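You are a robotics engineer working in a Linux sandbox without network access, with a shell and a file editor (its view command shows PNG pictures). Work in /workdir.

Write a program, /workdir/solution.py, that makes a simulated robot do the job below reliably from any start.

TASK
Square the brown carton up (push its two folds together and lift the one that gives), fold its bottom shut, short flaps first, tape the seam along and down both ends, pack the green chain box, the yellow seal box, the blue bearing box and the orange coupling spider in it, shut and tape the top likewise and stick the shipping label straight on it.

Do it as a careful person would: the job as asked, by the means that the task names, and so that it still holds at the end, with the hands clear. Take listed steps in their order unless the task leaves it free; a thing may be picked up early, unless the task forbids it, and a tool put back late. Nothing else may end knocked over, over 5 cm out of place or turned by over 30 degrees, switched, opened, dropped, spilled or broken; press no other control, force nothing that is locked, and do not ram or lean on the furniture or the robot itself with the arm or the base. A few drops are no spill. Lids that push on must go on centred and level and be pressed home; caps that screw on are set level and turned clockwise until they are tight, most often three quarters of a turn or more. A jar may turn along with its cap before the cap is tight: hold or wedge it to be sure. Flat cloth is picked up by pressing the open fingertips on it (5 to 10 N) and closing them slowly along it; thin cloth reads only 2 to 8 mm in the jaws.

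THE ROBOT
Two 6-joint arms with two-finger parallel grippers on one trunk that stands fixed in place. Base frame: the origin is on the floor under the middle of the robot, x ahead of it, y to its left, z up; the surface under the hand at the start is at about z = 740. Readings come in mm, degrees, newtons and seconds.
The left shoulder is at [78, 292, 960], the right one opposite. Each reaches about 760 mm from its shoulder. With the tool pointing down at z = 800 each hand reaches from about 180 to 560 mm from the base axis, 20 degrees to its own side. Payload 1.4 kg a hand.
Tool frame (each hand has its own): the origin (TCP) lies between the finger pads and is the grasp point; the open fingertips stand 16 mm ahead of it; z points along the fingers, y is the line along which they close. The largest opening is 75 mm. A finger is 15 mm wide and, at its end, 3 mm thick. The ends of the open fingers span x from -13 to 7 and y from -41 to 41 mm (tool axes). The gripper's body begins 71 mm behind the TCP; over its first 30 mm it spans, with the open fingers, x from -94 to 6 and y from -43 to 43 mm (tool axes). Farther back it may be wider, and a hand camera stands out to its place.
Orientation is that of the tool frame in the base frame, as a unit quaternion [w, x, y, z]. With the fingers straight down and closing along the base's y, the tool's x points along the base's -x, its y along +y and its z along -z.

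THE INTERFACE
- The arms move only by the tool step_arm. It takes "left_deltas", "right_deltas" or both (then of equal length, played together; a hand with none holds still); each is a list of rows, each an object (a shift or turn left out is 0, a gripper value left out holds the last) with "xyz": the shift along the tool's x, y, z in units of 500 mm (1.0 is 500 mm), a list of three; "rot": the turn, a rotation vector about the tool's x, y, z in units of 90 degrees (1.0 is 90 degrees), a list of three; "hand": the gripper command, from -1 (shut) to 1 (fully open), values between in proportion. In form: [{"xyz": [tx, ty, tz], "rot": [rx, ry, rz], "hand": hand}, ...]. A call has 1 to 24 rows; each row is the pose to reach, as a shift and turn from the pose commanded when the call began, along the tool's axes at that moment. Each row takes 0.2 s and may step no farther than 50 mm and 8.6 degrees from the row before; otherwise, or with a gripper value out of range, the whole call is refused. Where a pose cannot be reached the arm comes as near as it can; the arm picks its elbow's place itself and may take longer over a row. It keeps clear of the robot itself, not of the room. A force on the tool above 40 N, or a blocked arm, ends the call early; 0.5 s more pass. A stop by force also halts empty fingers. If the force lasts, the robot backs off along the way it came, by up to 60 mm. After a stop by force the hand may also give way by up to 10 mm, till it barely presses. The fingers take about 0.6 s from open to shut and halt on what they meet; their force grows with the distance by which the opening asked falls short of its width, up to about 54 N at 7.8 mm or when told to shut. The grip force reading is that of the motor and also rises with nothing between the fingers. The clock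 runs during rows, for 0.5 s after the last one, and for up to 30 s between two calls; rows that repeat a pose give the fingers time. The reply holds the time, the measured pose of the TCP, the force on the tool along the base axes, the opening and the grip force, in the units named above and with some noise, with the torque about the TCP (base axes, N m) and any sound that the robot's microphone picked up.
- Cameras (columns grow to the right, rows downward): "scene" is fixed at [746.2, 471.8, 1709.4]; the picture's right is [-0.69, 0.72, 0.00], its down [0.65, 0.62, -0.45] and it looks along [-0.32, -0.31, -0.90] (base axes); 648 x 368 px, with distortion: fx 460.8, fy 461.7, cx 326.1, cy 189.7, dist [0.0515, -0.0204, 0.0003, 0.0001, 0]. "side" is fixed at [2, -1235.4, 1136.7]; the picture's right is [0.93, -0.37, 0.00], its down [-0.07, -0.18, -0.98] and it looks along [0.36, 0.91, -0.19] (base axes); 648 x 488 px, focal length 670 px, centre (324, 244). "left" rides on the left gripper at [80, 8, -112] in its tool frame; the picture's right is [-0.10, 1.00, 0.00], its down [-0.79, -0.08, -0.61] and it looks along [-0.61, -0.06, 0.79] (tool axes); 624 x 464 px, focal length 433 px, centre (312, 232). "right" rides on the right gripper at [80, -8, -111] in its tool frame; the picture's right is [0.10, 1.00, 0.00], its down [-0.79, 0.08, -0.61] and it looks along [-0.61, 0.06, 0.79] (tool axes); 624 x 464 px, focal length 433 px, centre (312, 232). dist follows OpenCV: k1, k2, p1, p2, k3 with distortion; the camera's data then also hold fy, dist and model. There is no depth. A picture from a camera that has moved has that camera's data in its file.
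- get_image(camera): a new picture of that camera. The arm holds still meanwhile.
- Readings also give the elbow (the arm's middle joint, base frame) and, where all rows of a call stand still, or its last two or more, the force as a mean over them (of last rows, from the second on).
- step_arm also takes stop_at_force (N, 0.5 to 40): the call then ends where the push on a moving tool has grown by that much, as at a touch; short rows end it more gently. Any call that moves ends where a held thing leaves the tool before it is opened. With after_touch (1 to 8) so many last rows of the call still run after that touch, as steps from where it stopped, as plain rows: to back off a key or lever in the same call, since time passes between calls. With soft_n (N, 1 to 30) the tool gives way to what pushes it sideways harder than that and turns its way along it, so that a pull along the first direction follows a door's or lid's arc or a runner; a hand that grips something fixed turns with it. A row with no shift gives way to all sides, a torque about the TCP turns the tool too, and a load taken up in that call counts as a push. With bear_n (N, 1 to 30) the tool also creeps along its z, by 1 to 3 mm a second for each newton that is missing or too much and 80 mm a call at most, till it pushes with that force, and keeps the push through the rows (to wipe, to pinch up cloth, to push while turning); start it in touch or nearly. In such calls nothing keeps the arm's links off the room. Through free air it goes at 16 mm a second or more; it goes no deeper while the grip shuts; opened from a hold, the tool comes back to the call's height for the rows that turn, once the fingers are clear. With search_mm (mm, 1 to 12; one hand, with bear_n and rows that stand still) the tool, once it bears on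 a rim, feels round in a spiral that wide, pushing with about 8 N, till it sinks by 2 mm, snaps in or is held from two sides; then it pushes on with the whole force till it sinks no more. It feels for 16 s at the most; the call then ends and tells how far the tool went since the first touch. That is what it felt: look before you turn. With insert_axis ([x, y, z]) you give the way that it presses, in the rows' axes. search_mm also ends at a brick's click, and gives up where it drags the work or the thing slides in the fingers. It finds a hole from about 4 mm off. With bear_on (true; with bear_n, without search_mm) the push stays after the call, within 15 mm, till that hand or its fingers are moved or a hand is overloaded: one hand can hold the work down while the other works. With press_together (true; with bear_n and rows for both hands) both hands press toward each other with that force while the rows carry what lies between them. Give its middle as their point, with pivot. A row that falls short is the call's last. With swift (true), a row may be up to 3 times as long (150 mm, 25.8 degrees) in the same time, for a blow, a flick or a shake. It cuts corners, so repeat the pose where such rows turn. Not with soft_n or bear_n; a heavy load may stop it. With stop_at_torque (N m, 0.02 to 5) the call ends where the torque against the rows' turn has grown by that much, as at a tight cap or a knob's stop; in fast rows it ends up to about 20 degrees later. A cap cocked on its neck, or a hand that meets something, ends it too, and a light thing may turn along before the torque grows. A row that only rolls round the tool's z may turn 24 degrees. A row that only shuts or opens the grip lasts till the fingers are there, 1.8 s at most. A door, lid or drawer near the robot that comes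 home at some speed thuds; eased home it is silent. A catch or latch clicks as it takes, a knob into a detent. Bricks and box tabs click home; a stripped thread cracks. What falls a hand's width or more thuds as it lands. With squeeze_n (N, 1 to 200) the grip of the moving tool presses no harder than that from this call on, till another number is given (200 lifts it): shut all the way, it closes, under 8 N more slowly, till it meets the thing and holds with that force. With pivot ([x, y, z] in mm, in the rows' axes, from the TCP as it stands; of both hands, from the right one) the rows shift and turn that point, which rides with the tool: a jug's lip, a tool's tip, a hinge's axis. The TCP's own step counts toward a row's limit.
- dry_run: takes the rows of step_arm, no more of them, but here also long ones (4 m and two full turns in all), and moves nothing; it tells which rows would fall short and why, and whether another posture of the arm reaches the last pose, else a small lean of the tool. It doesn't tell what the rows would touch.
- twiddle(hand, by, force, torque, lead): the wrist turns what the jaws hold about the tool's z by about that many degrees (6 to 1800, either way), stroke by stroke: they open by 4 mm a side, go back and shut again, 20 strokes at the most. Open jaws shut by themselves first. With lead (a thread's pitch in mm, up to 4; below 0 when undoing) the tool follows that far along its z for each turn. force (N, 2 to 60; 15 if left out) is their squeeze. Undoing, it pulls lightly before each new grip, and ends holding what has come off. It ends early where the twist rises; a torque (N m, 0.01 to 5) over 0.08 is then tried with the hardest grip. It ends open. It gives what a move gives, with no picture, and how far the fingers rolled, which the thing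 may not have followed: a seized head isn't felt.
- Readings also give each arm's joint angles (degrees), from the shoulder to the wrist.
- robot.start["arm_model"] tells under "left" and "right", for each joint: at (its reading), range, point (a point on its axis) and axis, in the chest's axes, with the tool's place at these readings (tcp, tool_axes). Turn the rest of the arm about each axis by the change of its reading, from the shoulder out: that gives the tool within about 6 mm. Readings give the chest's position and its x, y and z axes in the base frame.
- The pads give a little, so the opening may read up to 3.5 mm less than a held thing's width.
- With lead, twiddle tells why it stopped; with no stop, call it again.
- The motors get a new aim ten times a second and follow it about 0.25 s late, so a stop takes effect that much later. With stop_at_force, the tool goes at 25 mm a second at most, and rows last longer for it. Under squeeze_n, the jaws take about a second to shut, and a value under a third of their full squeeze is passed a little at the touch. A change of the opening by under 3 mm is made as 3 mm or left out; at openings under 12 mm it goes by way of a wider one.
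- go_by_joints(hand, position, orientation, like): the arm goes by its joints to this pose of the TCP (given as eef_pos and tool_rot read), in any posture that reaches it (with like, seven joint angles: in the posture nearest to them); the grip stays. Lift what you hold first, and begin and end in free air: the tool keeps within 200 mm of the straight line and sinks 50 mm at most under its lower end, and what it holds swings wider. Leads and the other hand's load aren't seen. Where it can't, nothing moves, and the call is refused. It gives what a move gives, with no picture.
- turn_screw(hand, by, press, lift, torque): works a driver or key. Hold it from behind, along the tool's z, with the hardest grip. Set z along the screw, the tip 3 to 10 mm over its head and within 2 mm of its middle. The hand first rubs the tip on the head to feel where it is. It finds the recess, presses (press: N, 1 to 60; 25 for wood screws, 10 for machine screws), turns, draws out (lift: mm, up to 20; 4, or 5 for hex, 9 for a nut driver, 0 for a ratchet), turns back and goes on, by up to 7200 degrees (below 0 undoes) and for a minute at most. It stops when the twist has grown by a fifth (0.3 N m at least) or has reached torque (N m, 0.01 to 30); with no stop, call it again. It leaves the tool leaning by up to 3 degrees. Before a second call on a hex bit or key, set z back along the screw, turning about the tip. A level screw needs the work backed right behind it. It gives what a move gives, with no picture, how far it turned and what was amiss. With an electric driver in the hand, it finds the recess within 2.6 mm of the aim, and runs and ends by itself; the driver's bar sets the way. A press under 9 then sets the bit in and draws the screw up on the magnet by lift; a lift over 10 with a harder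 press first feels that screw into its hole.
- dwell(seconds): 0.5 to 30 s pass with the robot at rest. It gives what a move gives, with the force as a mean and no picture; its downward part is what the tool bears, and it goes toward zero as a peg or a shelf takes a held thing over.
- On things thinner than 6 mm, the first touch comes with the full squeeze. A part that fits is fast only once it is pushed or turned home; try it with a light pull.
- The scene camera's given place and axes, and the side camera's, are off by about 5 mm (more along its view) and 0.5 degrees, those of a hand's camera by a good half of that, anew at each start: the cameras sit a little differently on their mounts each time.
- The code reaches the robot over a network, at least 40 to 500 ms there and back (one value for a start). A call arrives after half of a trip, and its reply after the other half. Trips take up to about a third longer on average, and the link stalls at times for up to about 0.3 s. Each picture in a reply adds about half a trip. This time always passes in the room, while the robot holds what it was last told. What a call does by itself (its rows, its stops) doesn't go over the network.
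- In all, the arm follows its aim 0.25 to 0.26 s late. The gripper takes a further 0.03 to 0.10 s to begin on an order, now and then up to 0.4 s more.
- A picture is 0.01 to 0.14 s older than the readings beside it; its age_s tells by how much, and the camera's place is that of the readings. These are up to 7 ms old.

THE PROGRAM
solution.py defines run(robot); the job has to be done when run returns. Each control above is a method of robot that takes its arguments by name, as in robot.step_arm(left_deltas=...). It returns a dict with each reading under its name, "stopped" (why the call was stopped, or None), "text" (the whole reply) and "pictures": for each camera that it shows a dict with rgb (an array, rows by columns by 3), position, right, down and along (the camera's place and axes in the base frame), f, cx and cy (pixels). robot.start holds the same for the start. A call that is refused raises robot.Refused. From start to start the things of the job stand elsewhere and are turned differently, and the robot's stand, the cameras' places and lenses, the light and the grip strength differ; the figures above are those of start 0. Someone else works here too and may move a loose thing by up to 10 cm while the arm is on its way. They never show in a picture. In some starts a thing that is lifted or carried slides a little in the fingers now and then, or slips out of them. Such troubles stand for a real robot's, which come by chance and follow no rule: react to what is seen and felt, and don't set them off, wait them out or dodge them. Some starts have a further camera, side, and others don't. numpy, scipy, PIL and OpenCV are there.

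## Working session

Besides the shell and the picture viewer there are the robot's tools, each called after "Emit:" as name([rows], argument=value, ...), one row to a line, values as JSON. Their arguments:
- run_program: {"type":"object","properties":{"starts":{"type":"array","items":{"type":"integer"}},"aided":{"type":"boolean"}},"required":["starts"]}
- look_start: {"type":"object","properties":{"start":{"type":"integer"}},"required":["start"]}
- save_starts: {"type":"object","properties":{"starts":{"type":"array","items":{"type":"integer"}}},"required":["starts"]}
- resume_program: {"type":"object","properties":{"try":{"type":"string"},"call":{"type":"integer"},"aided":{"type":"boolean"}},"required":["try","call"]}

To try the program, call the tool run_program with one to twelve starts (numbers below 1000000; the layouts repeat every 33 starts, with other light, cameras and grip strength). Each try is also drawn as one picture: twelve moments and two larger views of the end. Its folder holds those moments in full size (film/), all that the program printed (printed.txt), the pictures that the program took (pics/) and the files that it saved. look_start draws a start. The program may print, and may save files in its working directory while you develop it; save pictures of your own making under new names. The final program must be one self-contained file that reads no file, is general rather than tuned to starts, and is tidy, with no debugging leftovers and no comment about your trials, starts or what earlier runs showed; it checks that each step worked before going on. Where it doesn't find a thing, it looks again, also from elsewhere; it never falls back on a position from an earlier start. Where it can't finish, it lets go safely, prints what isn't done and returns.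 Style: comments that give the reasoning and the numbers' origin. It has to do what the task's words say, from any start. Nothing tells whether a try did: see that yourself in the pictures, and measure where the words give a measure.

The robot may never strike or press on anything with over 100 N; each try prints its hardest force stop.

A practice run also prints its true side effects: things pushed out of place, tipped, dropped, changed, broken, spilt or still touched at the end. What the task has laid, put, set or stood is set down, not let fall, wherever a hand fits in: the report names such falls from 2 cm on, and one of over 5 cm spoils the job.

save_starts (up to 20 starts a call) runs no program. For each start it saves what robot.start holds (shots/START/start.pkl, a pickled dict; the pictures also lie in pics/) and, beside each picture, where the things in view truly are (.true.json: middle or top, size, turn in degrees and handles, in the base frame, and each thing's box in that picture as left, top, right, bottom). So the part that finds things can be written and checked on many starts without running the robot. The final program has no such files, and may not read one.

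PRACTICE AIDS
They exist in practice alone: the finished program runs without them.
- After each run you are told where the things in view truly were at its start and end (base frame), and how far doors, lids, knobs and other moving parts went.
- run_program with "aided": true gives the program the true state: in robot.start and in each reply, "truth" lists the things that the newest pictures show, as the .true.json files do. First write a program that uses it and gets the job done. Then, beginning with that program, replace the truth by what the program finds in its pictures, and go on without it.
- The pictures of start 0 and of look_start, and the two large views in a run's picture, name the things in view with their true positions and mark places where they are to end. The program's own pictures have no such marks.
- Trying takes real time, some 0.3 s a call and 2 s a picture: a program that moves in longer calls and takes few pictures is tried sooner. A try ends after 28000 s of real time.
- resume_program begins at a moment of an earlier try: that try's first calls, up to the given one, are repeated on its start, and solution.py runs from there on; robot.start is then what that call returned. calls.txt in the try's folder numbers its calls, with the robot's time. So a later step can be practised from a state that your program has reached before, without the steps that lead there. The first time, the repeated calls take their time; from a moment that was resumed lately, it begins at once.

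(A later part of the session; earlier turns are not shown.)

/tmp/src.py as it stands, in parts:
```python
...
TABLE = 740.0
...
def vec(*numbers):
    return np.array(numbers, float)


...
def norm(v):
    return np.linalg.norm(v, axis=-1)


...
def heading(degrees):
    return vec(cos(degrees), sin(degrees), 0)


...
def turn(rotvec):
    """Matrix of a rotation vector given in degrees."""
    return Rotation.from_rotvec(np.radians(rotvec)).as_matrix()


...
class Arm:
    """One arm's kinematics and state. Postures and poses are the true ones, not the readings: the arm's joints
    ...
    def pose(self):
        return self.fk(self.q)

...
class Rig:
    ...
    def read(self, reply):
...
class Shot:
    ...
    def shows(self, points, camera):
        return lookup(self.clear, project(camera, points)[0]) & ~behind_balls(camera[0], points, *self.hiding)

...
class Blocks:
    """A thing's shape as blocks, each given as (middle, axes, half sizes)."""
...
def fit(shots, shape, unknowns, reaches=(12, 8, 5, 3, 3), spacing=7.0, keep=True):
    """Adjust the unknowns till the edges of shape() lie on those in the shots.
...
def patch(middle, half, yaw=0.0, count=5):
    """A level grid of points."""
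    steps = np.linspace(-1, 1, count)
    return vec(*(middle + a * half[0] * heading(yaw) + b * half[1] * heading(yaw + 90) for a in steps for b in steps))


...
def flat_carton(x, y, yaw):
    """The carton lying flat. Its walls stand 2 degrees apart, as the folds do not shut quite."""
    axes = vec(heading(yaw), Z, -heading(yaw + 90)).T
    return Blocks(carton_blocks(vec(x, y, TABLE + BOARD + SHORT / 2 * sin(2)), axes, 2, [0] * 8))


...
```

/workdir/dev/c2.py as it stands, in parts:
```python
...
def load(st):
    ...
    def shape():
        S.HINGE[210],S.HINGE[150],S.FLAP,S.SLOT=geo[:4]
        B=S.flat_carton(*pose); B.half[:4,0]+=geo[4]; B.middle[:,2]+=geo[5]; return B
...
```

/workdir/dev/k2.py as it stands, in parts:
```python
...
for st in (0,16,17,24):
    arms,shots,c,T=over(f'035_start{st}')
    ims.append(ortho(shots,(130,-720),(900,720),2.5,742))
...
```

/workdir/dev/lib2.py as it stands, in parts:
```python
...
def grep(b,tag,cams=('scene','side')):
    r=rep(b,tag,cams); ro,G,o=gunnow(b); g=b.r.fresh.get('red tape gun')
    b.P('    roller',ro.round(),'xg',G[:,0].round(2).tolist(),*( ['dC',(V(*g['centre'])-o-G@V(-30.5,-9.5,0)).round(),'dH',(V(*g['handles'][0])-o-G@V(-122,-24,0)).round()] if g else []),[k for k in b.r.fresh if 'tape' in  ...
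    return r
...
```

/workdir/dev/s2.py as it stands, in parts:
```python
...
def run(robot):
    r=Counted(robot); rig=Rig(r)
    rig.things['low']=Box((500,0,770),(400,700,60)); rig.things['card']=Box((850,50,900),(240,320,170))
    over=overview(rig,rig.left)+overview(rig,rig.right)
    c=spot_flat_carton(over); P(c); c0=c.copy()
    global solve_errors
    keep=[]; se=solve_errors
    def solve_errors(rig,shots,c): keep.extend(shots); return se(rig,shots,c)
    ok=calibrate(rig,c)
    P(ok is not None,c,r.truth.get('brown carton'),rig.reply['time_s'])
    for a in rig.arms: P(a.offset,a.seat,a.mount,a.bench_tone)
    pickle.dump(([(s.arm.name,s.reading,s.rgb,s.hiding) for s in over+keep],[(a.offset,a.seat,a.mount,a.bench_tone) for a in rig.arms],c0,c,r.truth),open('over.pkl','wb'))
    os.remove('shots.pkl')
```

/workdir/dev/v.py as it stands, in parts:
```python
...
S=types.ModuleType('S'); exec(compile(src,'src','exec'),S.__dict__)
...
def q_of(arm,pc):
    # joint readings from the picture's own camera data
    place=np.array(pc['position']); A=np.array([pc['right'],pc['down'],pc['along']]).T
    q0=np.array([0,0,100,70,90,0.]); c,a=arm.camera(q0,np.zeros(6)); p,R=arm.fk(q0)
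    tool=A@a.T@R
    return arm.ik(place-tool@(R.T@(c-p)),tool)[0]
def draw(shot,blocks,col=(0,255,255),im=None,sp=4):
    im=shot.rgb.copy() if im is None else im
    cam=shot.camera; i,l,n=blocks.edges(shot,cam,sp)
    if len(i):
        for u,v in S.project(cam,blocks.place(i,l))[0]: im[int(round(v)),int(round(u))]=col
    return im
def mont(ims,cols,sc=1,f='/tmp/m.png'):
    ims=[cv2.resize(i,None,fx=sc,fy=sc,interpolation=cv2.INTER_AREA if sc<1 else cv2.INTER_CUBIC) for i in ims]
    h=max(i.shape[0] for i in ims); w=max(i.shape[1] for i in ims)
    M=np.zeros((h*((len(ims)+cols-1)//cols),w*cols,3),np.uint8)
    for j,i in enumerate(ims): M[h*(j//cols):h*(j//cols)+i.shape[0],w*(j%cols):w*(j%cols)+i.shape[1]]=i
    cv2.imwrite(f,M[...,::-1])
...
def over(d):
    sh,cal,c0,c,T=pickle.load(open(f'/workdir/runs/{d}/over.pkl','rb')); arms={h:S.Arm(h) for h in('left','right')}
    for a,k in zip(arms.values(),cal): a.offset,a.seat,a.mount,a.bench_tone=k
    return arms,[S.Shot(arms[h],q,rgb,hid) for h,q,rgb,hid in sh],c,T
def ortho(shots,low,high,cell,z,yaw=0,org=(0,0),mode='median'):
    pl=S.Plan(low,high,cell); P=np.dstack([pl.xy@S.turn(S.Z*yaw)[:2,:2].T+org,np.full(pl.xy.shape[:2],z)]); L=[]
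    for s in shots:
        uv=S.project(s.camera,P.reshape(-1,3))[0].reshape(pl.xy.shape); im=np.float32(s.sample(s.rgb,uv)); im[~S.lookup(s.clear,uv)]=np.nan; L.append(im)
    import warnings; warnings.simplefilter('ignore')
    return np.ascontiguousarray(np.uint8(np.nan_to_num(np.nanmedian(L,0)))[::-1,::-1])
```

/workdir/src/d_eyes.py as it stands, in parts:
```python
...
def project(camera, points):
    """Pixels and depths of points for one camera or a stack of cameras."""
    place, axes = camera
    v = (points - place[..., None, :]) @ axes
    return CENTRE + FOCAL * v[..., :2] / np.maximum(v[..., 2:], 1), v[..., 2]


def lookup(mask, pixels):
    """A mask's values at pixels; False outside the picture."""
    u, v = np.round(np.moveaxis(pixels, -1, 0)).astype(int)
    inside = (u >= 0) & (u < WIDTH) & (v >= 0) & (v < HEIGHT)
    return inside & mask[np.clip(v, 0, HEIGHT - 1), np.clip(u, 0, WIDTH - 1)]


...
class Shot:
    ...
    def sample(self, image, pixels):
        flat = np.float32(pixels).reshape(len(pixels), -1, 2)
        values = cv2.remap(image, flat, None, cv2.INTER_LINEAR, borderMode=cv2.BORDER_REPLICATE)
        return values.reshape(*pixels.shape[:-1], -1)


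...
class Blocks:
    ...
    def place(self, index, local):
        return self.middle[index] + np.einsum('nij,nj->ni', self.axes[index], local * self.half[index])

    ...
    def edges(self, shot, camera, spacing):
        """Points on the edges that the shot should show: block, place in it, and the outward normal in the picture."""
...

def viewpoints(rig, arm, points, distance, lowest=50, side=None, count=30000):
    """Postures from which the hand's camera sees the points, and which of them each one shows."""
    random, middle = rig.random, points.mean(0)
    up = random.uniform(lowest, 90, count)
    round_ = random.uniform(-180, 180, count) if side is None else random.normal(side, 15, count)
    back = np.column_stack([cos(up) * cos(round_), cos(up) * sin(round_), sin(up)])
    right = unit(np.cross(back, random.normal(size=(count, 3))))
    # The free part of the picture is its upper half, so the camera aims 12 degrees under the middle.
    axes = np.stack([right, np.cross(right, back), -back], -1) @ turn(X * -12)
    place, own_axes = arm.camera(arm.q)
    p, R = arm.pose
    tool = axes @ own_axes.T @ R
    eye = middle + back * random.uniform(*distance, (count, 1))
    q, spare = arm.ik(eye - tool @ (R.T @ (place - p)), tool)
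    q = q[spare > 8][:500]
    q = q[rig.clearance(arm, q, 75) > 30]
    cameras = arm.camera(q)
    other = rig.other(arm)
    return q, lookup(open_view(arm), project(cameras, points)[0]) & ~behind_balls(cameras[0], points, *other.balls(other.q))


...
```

View /tmp/m.png

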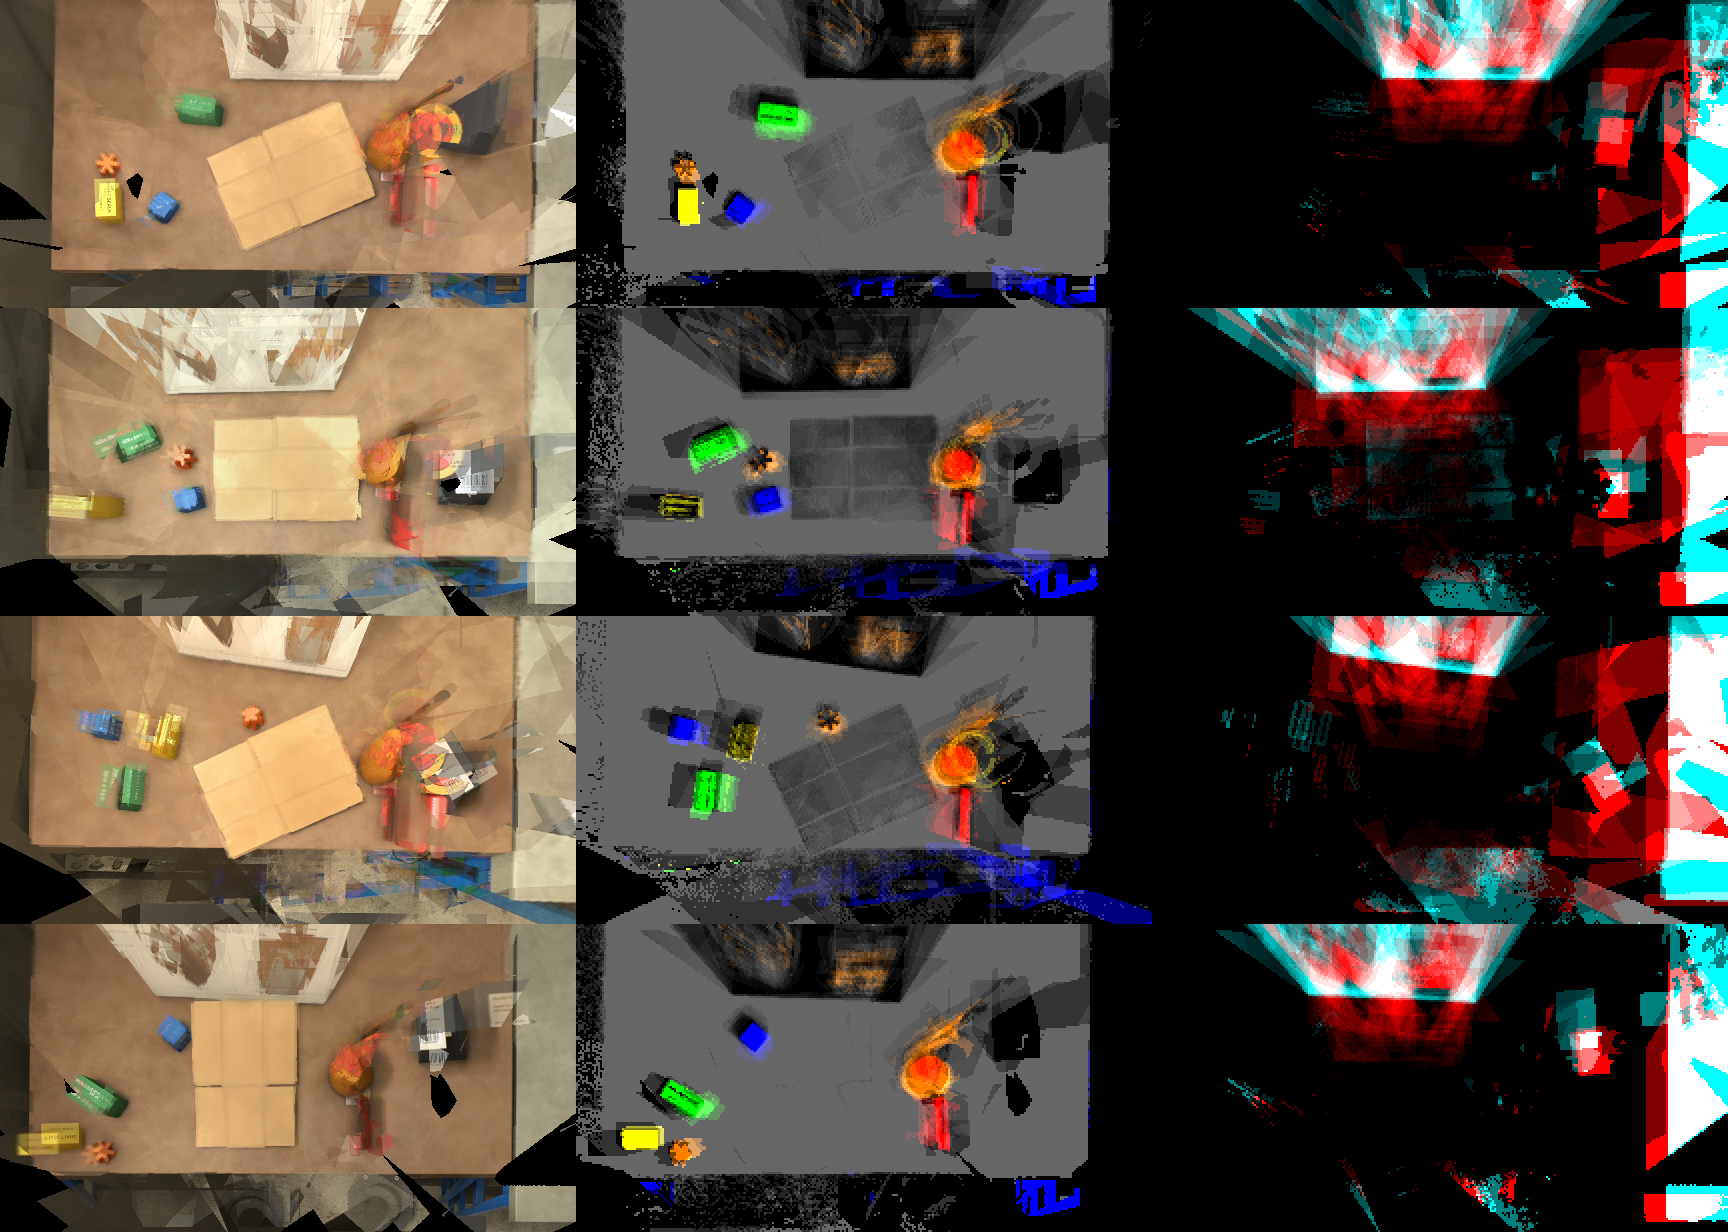

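```bash
cd /workdir/dev; cat > k3.py <<'EOF'
from v import *
def grid(im,low,high,cell,step=20):
    for x in range(-200,201,step):
        r=int((high[0]-x)/cell); c=int((high[1]-x)/cell)
        if 0<=r<im.shape[0]: im[r,::6]=(0,255,255); cv2.putText(im,str(x),(0,r),0,.35,(255,255,0))
        if 0<=c<im.shape[1]: im[::6,c]=(0,255,255); cv2.putText(im,str(x),(c,10),0,.35,(255,255,0))
    return im
arms,shots,c,T=over('035_start16'); ims=[]
t=T['shipping label']; print(t, T['red tape gun'])
for s in (shots[4],shots[5]): ims.append(grid(ortho([s],(-110,-100),(110,100),.4,815,t['yaw']+90,np.array(t['centre'][:2])+(1.7,.8)),(-110,-100),(110,100),.4))
t=T['orange coupling spider']
ims.append(grid(ortho([shots[0],shots[1]][1:],(-55,-50),(55,50),.2,758,t['yaw'],np.array(t['centre'][:2])+(1.7,.8)),(-55,-50),(55,50),.2,10))
arms,shots,c,T=over('035_start24')
t=T['shipping label']
for s in (shots[4],shots[5]): ims.append(grid(ortho([s],(-110,-100),(110,100),.4,815,t['yaw']+90,np.array(t['centre'][:2])+(-6,-1)),(-110,-100),(110,100),.4))
t=T['orange coupling spider']
ims.append(grid(ortho([shots[0]],(-55,-50),(55,50),.2,758,t['yaw'],np.array(t['centre'][:2])+(-6,-1)),(-55,-50),(55,50),.2,10))
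mont(ims,3,1)
EOF
python3 k3.py
```

```text
{'name': 'shipping label', 'centre': [434.0, -434.0, 815.0], 'size': [76.0, 114.0, 0.0], 'yaw': -90.0, 'tilt': 0, 'foot_top_z': [814.0, 816.0]} {'name': 'red tape gun', 'centre': [462.0, -245.0, 769.0], 'size': [307.0, 125.0, 58.0], 'yaw': -4.0, 'tilt': 0, 'foot_top_z': [740.0, 798.0], 'handles': [[368.0, -256.0, 769.0]]}
```

View /tmp/m.png

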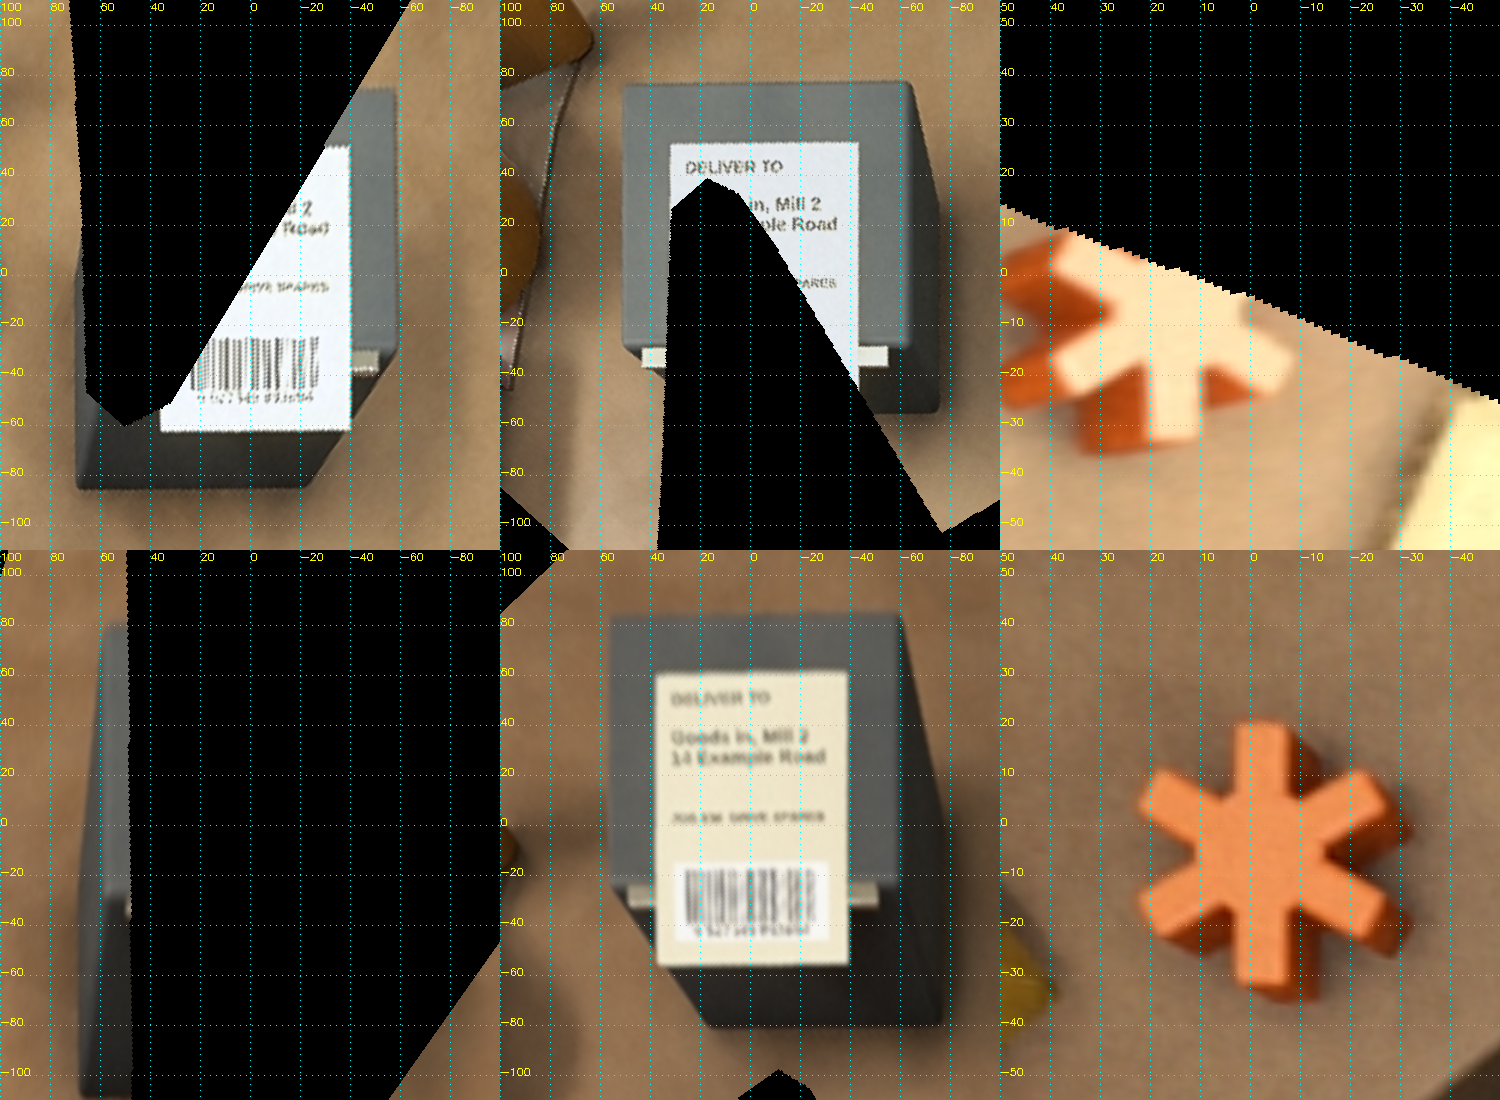

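```bash
cd /workdir && cat >> src/e_things.py <<'EOF'

# The goods: colour, length, width, height.
GOODS = {'green chain box': ('green', 100, 50, 24), 'yellow seal box': ('yellow', 88, 48, 30),
         'blue bearing box': ('blue', 55, 55, 20), 'orange coupling spider': ('orange', 54, 52, 18)}


def lying(pose, parts):
    """Blocks of a thing on the bench at (x, y, yaw). Each part is (x, y, turn, length, width, foot, top)."""
    R = turn(Z * pose[2])
    return Blocks([(vec(pose[0], pose[1], TABLE) + R @ vec(x, y, (foot + top) / 2), turn(Z * (pose[2] + angle)),
                    (length / 2, width / 2, (top - foot) / 2)) for x, y, angle, length, width, foot, top in parts])


def good_parts(name):
    colour, length, width, height = GOODS[name]
    if colour == 'orange':
        return [(0, 0, angle, length, 10.2, 0, height) for angle in (0, 60, 120)]
    return [(0, 0, 0, length, width, 0, height)]


# The label's x runs from its free end to its stuck one; the feeder, its peel bar and the label.
LABEL_LENGTH, LABEL_WIDTH, LABEL_HEIGHT = 114.0, 76.0, 75.0
FEEDER_PARTS = [(27, 0, 0, 108, 116, 0, 74), (-31, 0, 0, 8, 98, 71, 74),
                (0, 0, 0, LABEL_LENGTH, LABEL_WIDTH, 74.8, 75.2)]
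EOF
cd dev; cat > k4.py <<'EOF'
from v import *
for st in (0,16,17,23,24):
    arms,shots,c,T=over(f'035_start{st}'); t=T['brown carton']; m=np.array(t['centre'])+75*S.heading(t['yaw']); d=c[:2]-m[:2]
    print(st,d)
    for n in S.GOODS:
        t=T[n]; o=[]
        for i,s in enumerate(shots):
            p=np.array([*(np.array(t['centre'][:2])+d),t['yaw']]); p0=p.copy(); B=S.lying(p,S.good_parts(n))
            if s.shows(S.patch(B.middle[0],(30,30)),s.camera).mean()<.9: continue
            g=S.fit([s],lambda:S.lying(p,S.good_parts(n)),[(p,np.array([15,15,3.]))],(20,14,9,6,4,3),4)
            o.append(f"{i}{s.arm.name[0]}{np.round(p-p0)[:2].astype(int)}{g:.1f}")
        print('  ',n[:6],t['centre'][:2],*o[:7])
EOF
python3 k4.py
```

```text
0 [-9.3 -4.8]
   green  [623.0, 223.0] 2l[-1 -3]0.8 8r[-4 -6]0.6 9r[ 0 -7]0.6 10r[ 0 -6]0.9 12r[-1 -5]0.8 20l[-4 -4]0.6 22l[-5 -4]0.7
   yellow [391.0, 442.0] 0l[-2  0]0.8
   blue b [383.0, 312.0] 0l[-2  2]0.6 3l[0 1]0.6
   orange [488.0, 451.0] 1l[ 2 -2]0.7
16 [1.7 0.8]
   green  [561.0, 374.0] 0l[-20   0]0.6 1l[-12   2]0.6 10r[-1  1]0.8
   yellow [404.0, 454.0] 0l[-14   0]0.7 8r[-3  1]0.9 10r[-2  7]0.9 12r[0 2]0.9
   blue b [417.0, 240.0] 1l[-5 -7]0.7 8r[-2 -3]0.9 10r[-1  0]1.0 11r[ 1 -3]0.9
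   orange [520.0, 256.0] 0l[-19   6]0.8 10r[-1 -2]0.8
17 [-13.2  -5.9]
   green  [470.0, 394.0] 0l[1 7]0.9 1l[5 7]0.8 12r[5 0]0.9
   yellow [598.0, 308.0] 0l[1 5]1.0 17l[ 2 -7]0.8 20l[-3 -7]0.6
   blue b [627.0, 459.0] 1l[4 2]0.8
   orange [653.0, 94.0] 0l[-3  7]0.8 2l[0 1]0.8 8r[-3 -4]0.8 9r[-3 -6]0.7 10r[ 2 -2]0.7 12r[-3 -6]0.7 13r[-3 -7]0.7
23 [ 0.4 -2.4]
   green  [442.0, 482.0] 10r[ 3 -6]0.9 12r[-3 -8]0.7
   yellow [414.0, 312.0] 0l[-7  4]0.8 1l[-1  7]0.8 3l[-4 -1]0.8
   blue b [589.0, 173.0] 0l[-15   9]0.8 2l[1 2]0.7 12r[-5 -5]0.7 13r[-3 -3]0.8 15r[-2 -3]0.8 22l[-3 -1]0.7
   orange [380.0, 231.0] 3l[-3  1]0.7 9r[ 1 -3]0.7 11r[ 1 -2]0.8
24 [-6.5 -0.3]
   green  [467.0, 452.0] 1l[-1  1]0.9 18l[1 6]0.8
   yellow [368.0, 556.0] 0l[-5  0]0.9 9r[1 1]0.8
   blue b [624.0, 274.0] 1l[-5  2]0.8 2l[-1 -1]0.7 8r[-2 -2]0.7 12r[-2 -6]0.7 14r[-4 -5]0.6 18l[-1  2]0.8 21l[-3 -4]0.7
   orange [334.0, 457.0] 0l[-5  1]0.8 9r[ 4 -2]0.7
```

```bash
cd /workdir/dev; cat > k5.py <<'EOF'
from v import *
import json
for st in (16,23):
    arms,shots,c,T=over(f'035_start{st}'); t=T['brown carton']; m=np.array(t['centre'])+75*S.heading(t['yaw']); d=c[:2]-m[:2]
    J=[json.load(open(f)) for f in sorted(glob.glob(f'/workdir/runs/035_start{st}/pics/*_[lr]*t.json'))][2:]
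    def allb():
        L=[S.flat_carton(*c)]+[S.lying([*(np.array(T[n]['centre'][:2])+d),T[n]['yaw']],S.good_parts(n)) for n in S.GOODS]
        return S.Blocks([b for B in L for b in zip(B.middle,B.axes,B.half)])
    B=allb()
    for i,s in enumerate(shots):
        if s.arm.name=='right': continue
        g=S.fit([s],lambda:B,[(s.wobble,np.array([10,10,10,3,3,3.]))],(25,16,10,6,4,3))
        print(i,s.arm.name,s.reading,s.wobble,round(g,2),q_of(S.Arm(s.arm.name),J[i])-s.reading)
EOF
python3 k5.py
```

```text
0 left [-57.6  -7.1 104.2  77.4  80.1 -92.3] [ -3.6  -0.5 -12.1  -0.9   0.3  -0.6] 0.84 [ 0.1 -0.1 -0.   0.  -0.1  0.2]
1 left [-28.5   3.1  92.7  59.1  85.4 -64.7] [ -7.8   4.5 -10.4  -0.2   0.6  -0.2] 0.82 [ 0.  -0.1  0.  -0.1 -0.1  0.1]
2 left [  9.8  28.7  66.9  69.1  84.6 -26.7] [-1.2 -1.5 -1.4  0.1 -0.1 -0.1] 0.9 [ 0.1  0.   0.  -0.2 -0.   0.2]
3 left [  7.5 -22.4 115.7  79.5  77.7 -25.7] [-1.5  4.2 -4.5 -0.1  0.1  0.2] 0.89 [ 0.1  0.   0.  -0.1  0.   0.3]
16 left [  15.    14.8  110.2   28.6   67.5 -108.6] [ 1.6 -1.7 -2.  -0.1  0.2 -0.2] 0.95 [ 0.1 -0.  -0.   0.1 -0.   0.2]
17 left [ 54.5  55.   51.3  71.7 122.8 -98.6] [-4.3  2.8 -1.2  0.4  1.4  0.3] 0.89 [ 0.   0.  -0.   0.  -0.1  0.2]
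18 left [ 54.4 -14.  143.6   8.4 121.2 -96.5] [ 0.8 -0.9  0.6 -0.2 -0.4  0. ] 0.89 [ 0.1  0.  -0.   0.1 -0.   0.2]
19 left [-8.2 43.4 80.1 76.3 37.1 -1.7] [-4.3 -1.7  0.4 -0.3  0.4  0.4] 0.93 [ 0.  -0.  -0.1 -0.3  0.   0.4]
20 left [ 49.7   6.8 106.   49.4 107.9   7.8] [ 0.4  0.9 -0.2  0.2 -0.  -0. ] 0.91 [-0.   0.  -0.1 -0.1  0.   0.1]
21 left [  8.7  -9.2 141.9  13.3  51.6  76.6] [-1.1 -1.8 -1.8 -0.3  0.5 -0.2] 0.92 [-0.1  0.1 -0.1  0.1  0.1  0.1]
22 left [ 51.6  34.3  56.9  78.6 101.  100.3] [ 1.2 -2.  -0.1 -0.3 -0.3 -0.2] 0.82 [-0.  -0.  -0.   0.   0.2  0.1]
23 left [ -9.7  29.4 103.7  45.2  27.  106.3] [-0.  -2.7 -0.1 -0.5 -0.  -0.4] 0.93 [-0.   0.1 -0.1  0.2  0.2 -0.1]
0 left [-57.8  -7.2 104.2  77.5  80.1 -92.3] [ 0.1  2.5  0.4  0.2 -0.7 -0.2] 0.81 [ 0.   0.1 -0.1  0.1 -0.1  0.3]
1 left [-28.3   2.8  93.2  58.8  85.2 -64.7] [-5.2 -0.5 -6.3  0.2  0.9 -0.1] 0.92 [-0.   0.1 -0.1  0.1 -0.2  0.2]
2 left [ 10.2  28.8  66.7  69.4  84.6 -26.3] [ 0.9 -2.3 -4.7  0.   0.2  0.2] 0.92 [-0.   0.1 -0.1 -0.1 -0.2  0.3]
3 left [  7.  -22.3 115.7  79.6  77.6 -25.9] [-4.6  0.8 -3.8  0.   0.7 -0.2] 0.83 [-0.1  0.1 -0.1 -0.1 -0.2  0.1]
16 left [ 60.2  14.4  79.5  78.3 109.5 -93.5] [-6.8  2.6  0.5  0.5  0.8  0.4] 0.83 [ 0.1 -0.  -0.1  0.  -0.2  0.3]
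17 left [ 35.9  -6.5 125.3  39.3  83.  -91.4] [ 0.  -0.8  0.8  0.2 -0.3  0.1] 0.94 [ 0.1 -0.   0.1 -0.1 -0.2  0.3]
18 left [ -7.   23.  102.5  79.7  49.4 -31.3] [-5.1  7.1  1.4  0.9  0.3  0.2] 0.81 [ 0.   0.  -0.  -0.1 -0.2  0.2]
19 left [ 86.4  -3.6 117.2  66.5 127.2 -12.2] [-0.6 -1.   0.7 -0.1  0.  -0.2] 0.88 [-0.   0.  -0.1 -0.3 -0.   0.1]
20 left [48.  35.8 77.1 70.9 91.6 34.9] [-3.3 -1.6 -1.1 -0.3  0.8 -0.4] 0.98 [-0.  -0.1  0.  -0.2 -0.   0.1]
21 left [ -2.3 -22.7 154.   31.4  37.5  86.3] [-1.1 -2.9 -1.2 -0.4  0.6 -0.2] 0.86 [-0.1  0.1  0.1 -0.2  0.1  0.2]
22 left [ 56.7 -29.4 136.8  42.4  91.2  95.9] [-0.3  0.5  0.3 -0.1 -0.1  0.1] 0.79 [-0.1 -0.1  0.1 -0.2 -0.   0.1]
23 left [-10.9  22.7 105.2  72.2  34.2 104.3] [ 1.7 -4.  -1.  -0.5  0.1  0.1] 0.88 [ 0.  -0.1  0.2 -0.2  0.   0.2]
```

```bash
cd /workdir && cat >> src/e_things.py <<'EOF'

# The tape gun lies on its steel plate; its x runs along the handle toward the roller, from the roll's middle.
HANDLE_Y, HANDLE_HEIGHT = -24.0, 29.0
ROLLER = vec(108, -60, 0)
GUN_PARTS = ([(-122, HANDLE_Y, 0, 124, 20, 14, 44)] + [(0, 0, angle, 110, 19.4, 4, 54) for angle in range(0, 180, 20)])
EOF
python3 - <<'EOF'
s=open('/workdir/src/d_eyes.py').read()
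s=s.replace('''def viewpoints(''','''def search(shots, shape, pose, span, yaws, step=3.0, spacing=9.0):
    """Try shifts of up to `span` mm and these turns on pose (x, y, yaw, ...), and leave it where the edges of
    shape() meet the most contrast."""
    steps = np.arange(-span, span + 1, step)
    shifts = np.stack(np.meshgrid(steps, steps, [0]), -1).reshape(-1, 3)
    blurred = [cv2.GaussianBlur(shot.tones, (0, 0), 1.5) for shot in shots]
    first, best = pose.copy(), (-1, pose.copy())
    for yaw in yaws:
        pose[2] = first[2] + yaw
        blocks, total, count = shape(), np.zeros(len(shifts)), 10
        for shot, tones in zip(shots, blurred):
            index, local, normal = blocks.edges(shot, shot.camera, spacing)
            if len(index):
                pixels = project(shot.camera, (blocks.place(index, local) + shifts[:, None]).reshape(-1, 3))[0]
                pixels = pixels.reshape(len(shifts), -1, 2)
                contrast = norm(shot.sample(tones, pixels + 2.5 * normal) - shot.sample(tones, pixels - 2.5 * normal))
                total += (np.sqrt(np.minimum(contrast, 0.8)) * lookup(shot.clear, pixels)).sum(1)
                count += len(index)
        if total.max() / count > best[0]:
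            best = total.max() / count, np.r_[first[:2] + shifts[total.argmax(), :2], pose[2:]]
    pose[:] = best[1]
    return best[0]


def viewpoints(''')
open('/workdir/src/d_eyes.py','w').write(s)
EOF
cd dev; cat > k6.py <<'EOF'
from v import *
ims=[]
for st in (16,17,24):
    arms,shots,c,T=over(f'035_start{st}'); t=T['red tape gun']
    p=np.array([*(np.array(t['centre'])+S.turn(S.Z*t['yaw'])@[30.5,9.5,0])[:2],t['yaw']]); p0=p.copy()
    sh=[s for s in shots if s.shows(S.lying(p,S.GUN_PARTS).middle[:2],s.camera).any() and s.arm.name=='right']
    g=np.array([-122,-24,124,20,14,44,110,4,54.])
    shape=lambda: S.lying(p,[(g[0],g[1],0,*g[2:6])]+[(0,0,a,g[6],g[6]*.1763,g[7],g[8]) for a in range(0,180,20)])
    print(S.search(sh,shape,p,21,range(-6,7,3)),p-p0)
    print(S.fit(sh,shape,[(p,np.array([9,9,3.])),(g,2.)]+[(s.wobble,S.WOBBLE) for s in sh],(8,5,4,3,3),4),p-p0,g,len(sh))
    sh.sort(key=lambda s:-len(shape().edges(s,s.camera,5)[0]))
    ims+=[draw(s,shape(),sp=1.5) for s in sh[:2]]
mont(ims,3,.9)
EOF
python3 k6.py
```

```text
0.678979842893539 [ 3. -3.  0.]
0.8247058823529412 [ 5.4 -2.  -0.4] [-121.8  -26.2  125.7   17.4   12.7   42.1  107.4    4.4   51.8] 5
0.7117605408291773 [-9. -6.  0.]
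0.8182363527294542 [-10.1  -5.7  -0.6] [-121.6  -26.1  124.2   17.9   12.4   43.3  107.9    5.3   52.7] 10
0.7283225358516077 [0. 0. 0.]
0.8422664624808576 [-0.   1.4 -0. ] [-124.3  -26.7  125.9   18.2   11.8   45.2  108.7    4.7   51.4] 5
```

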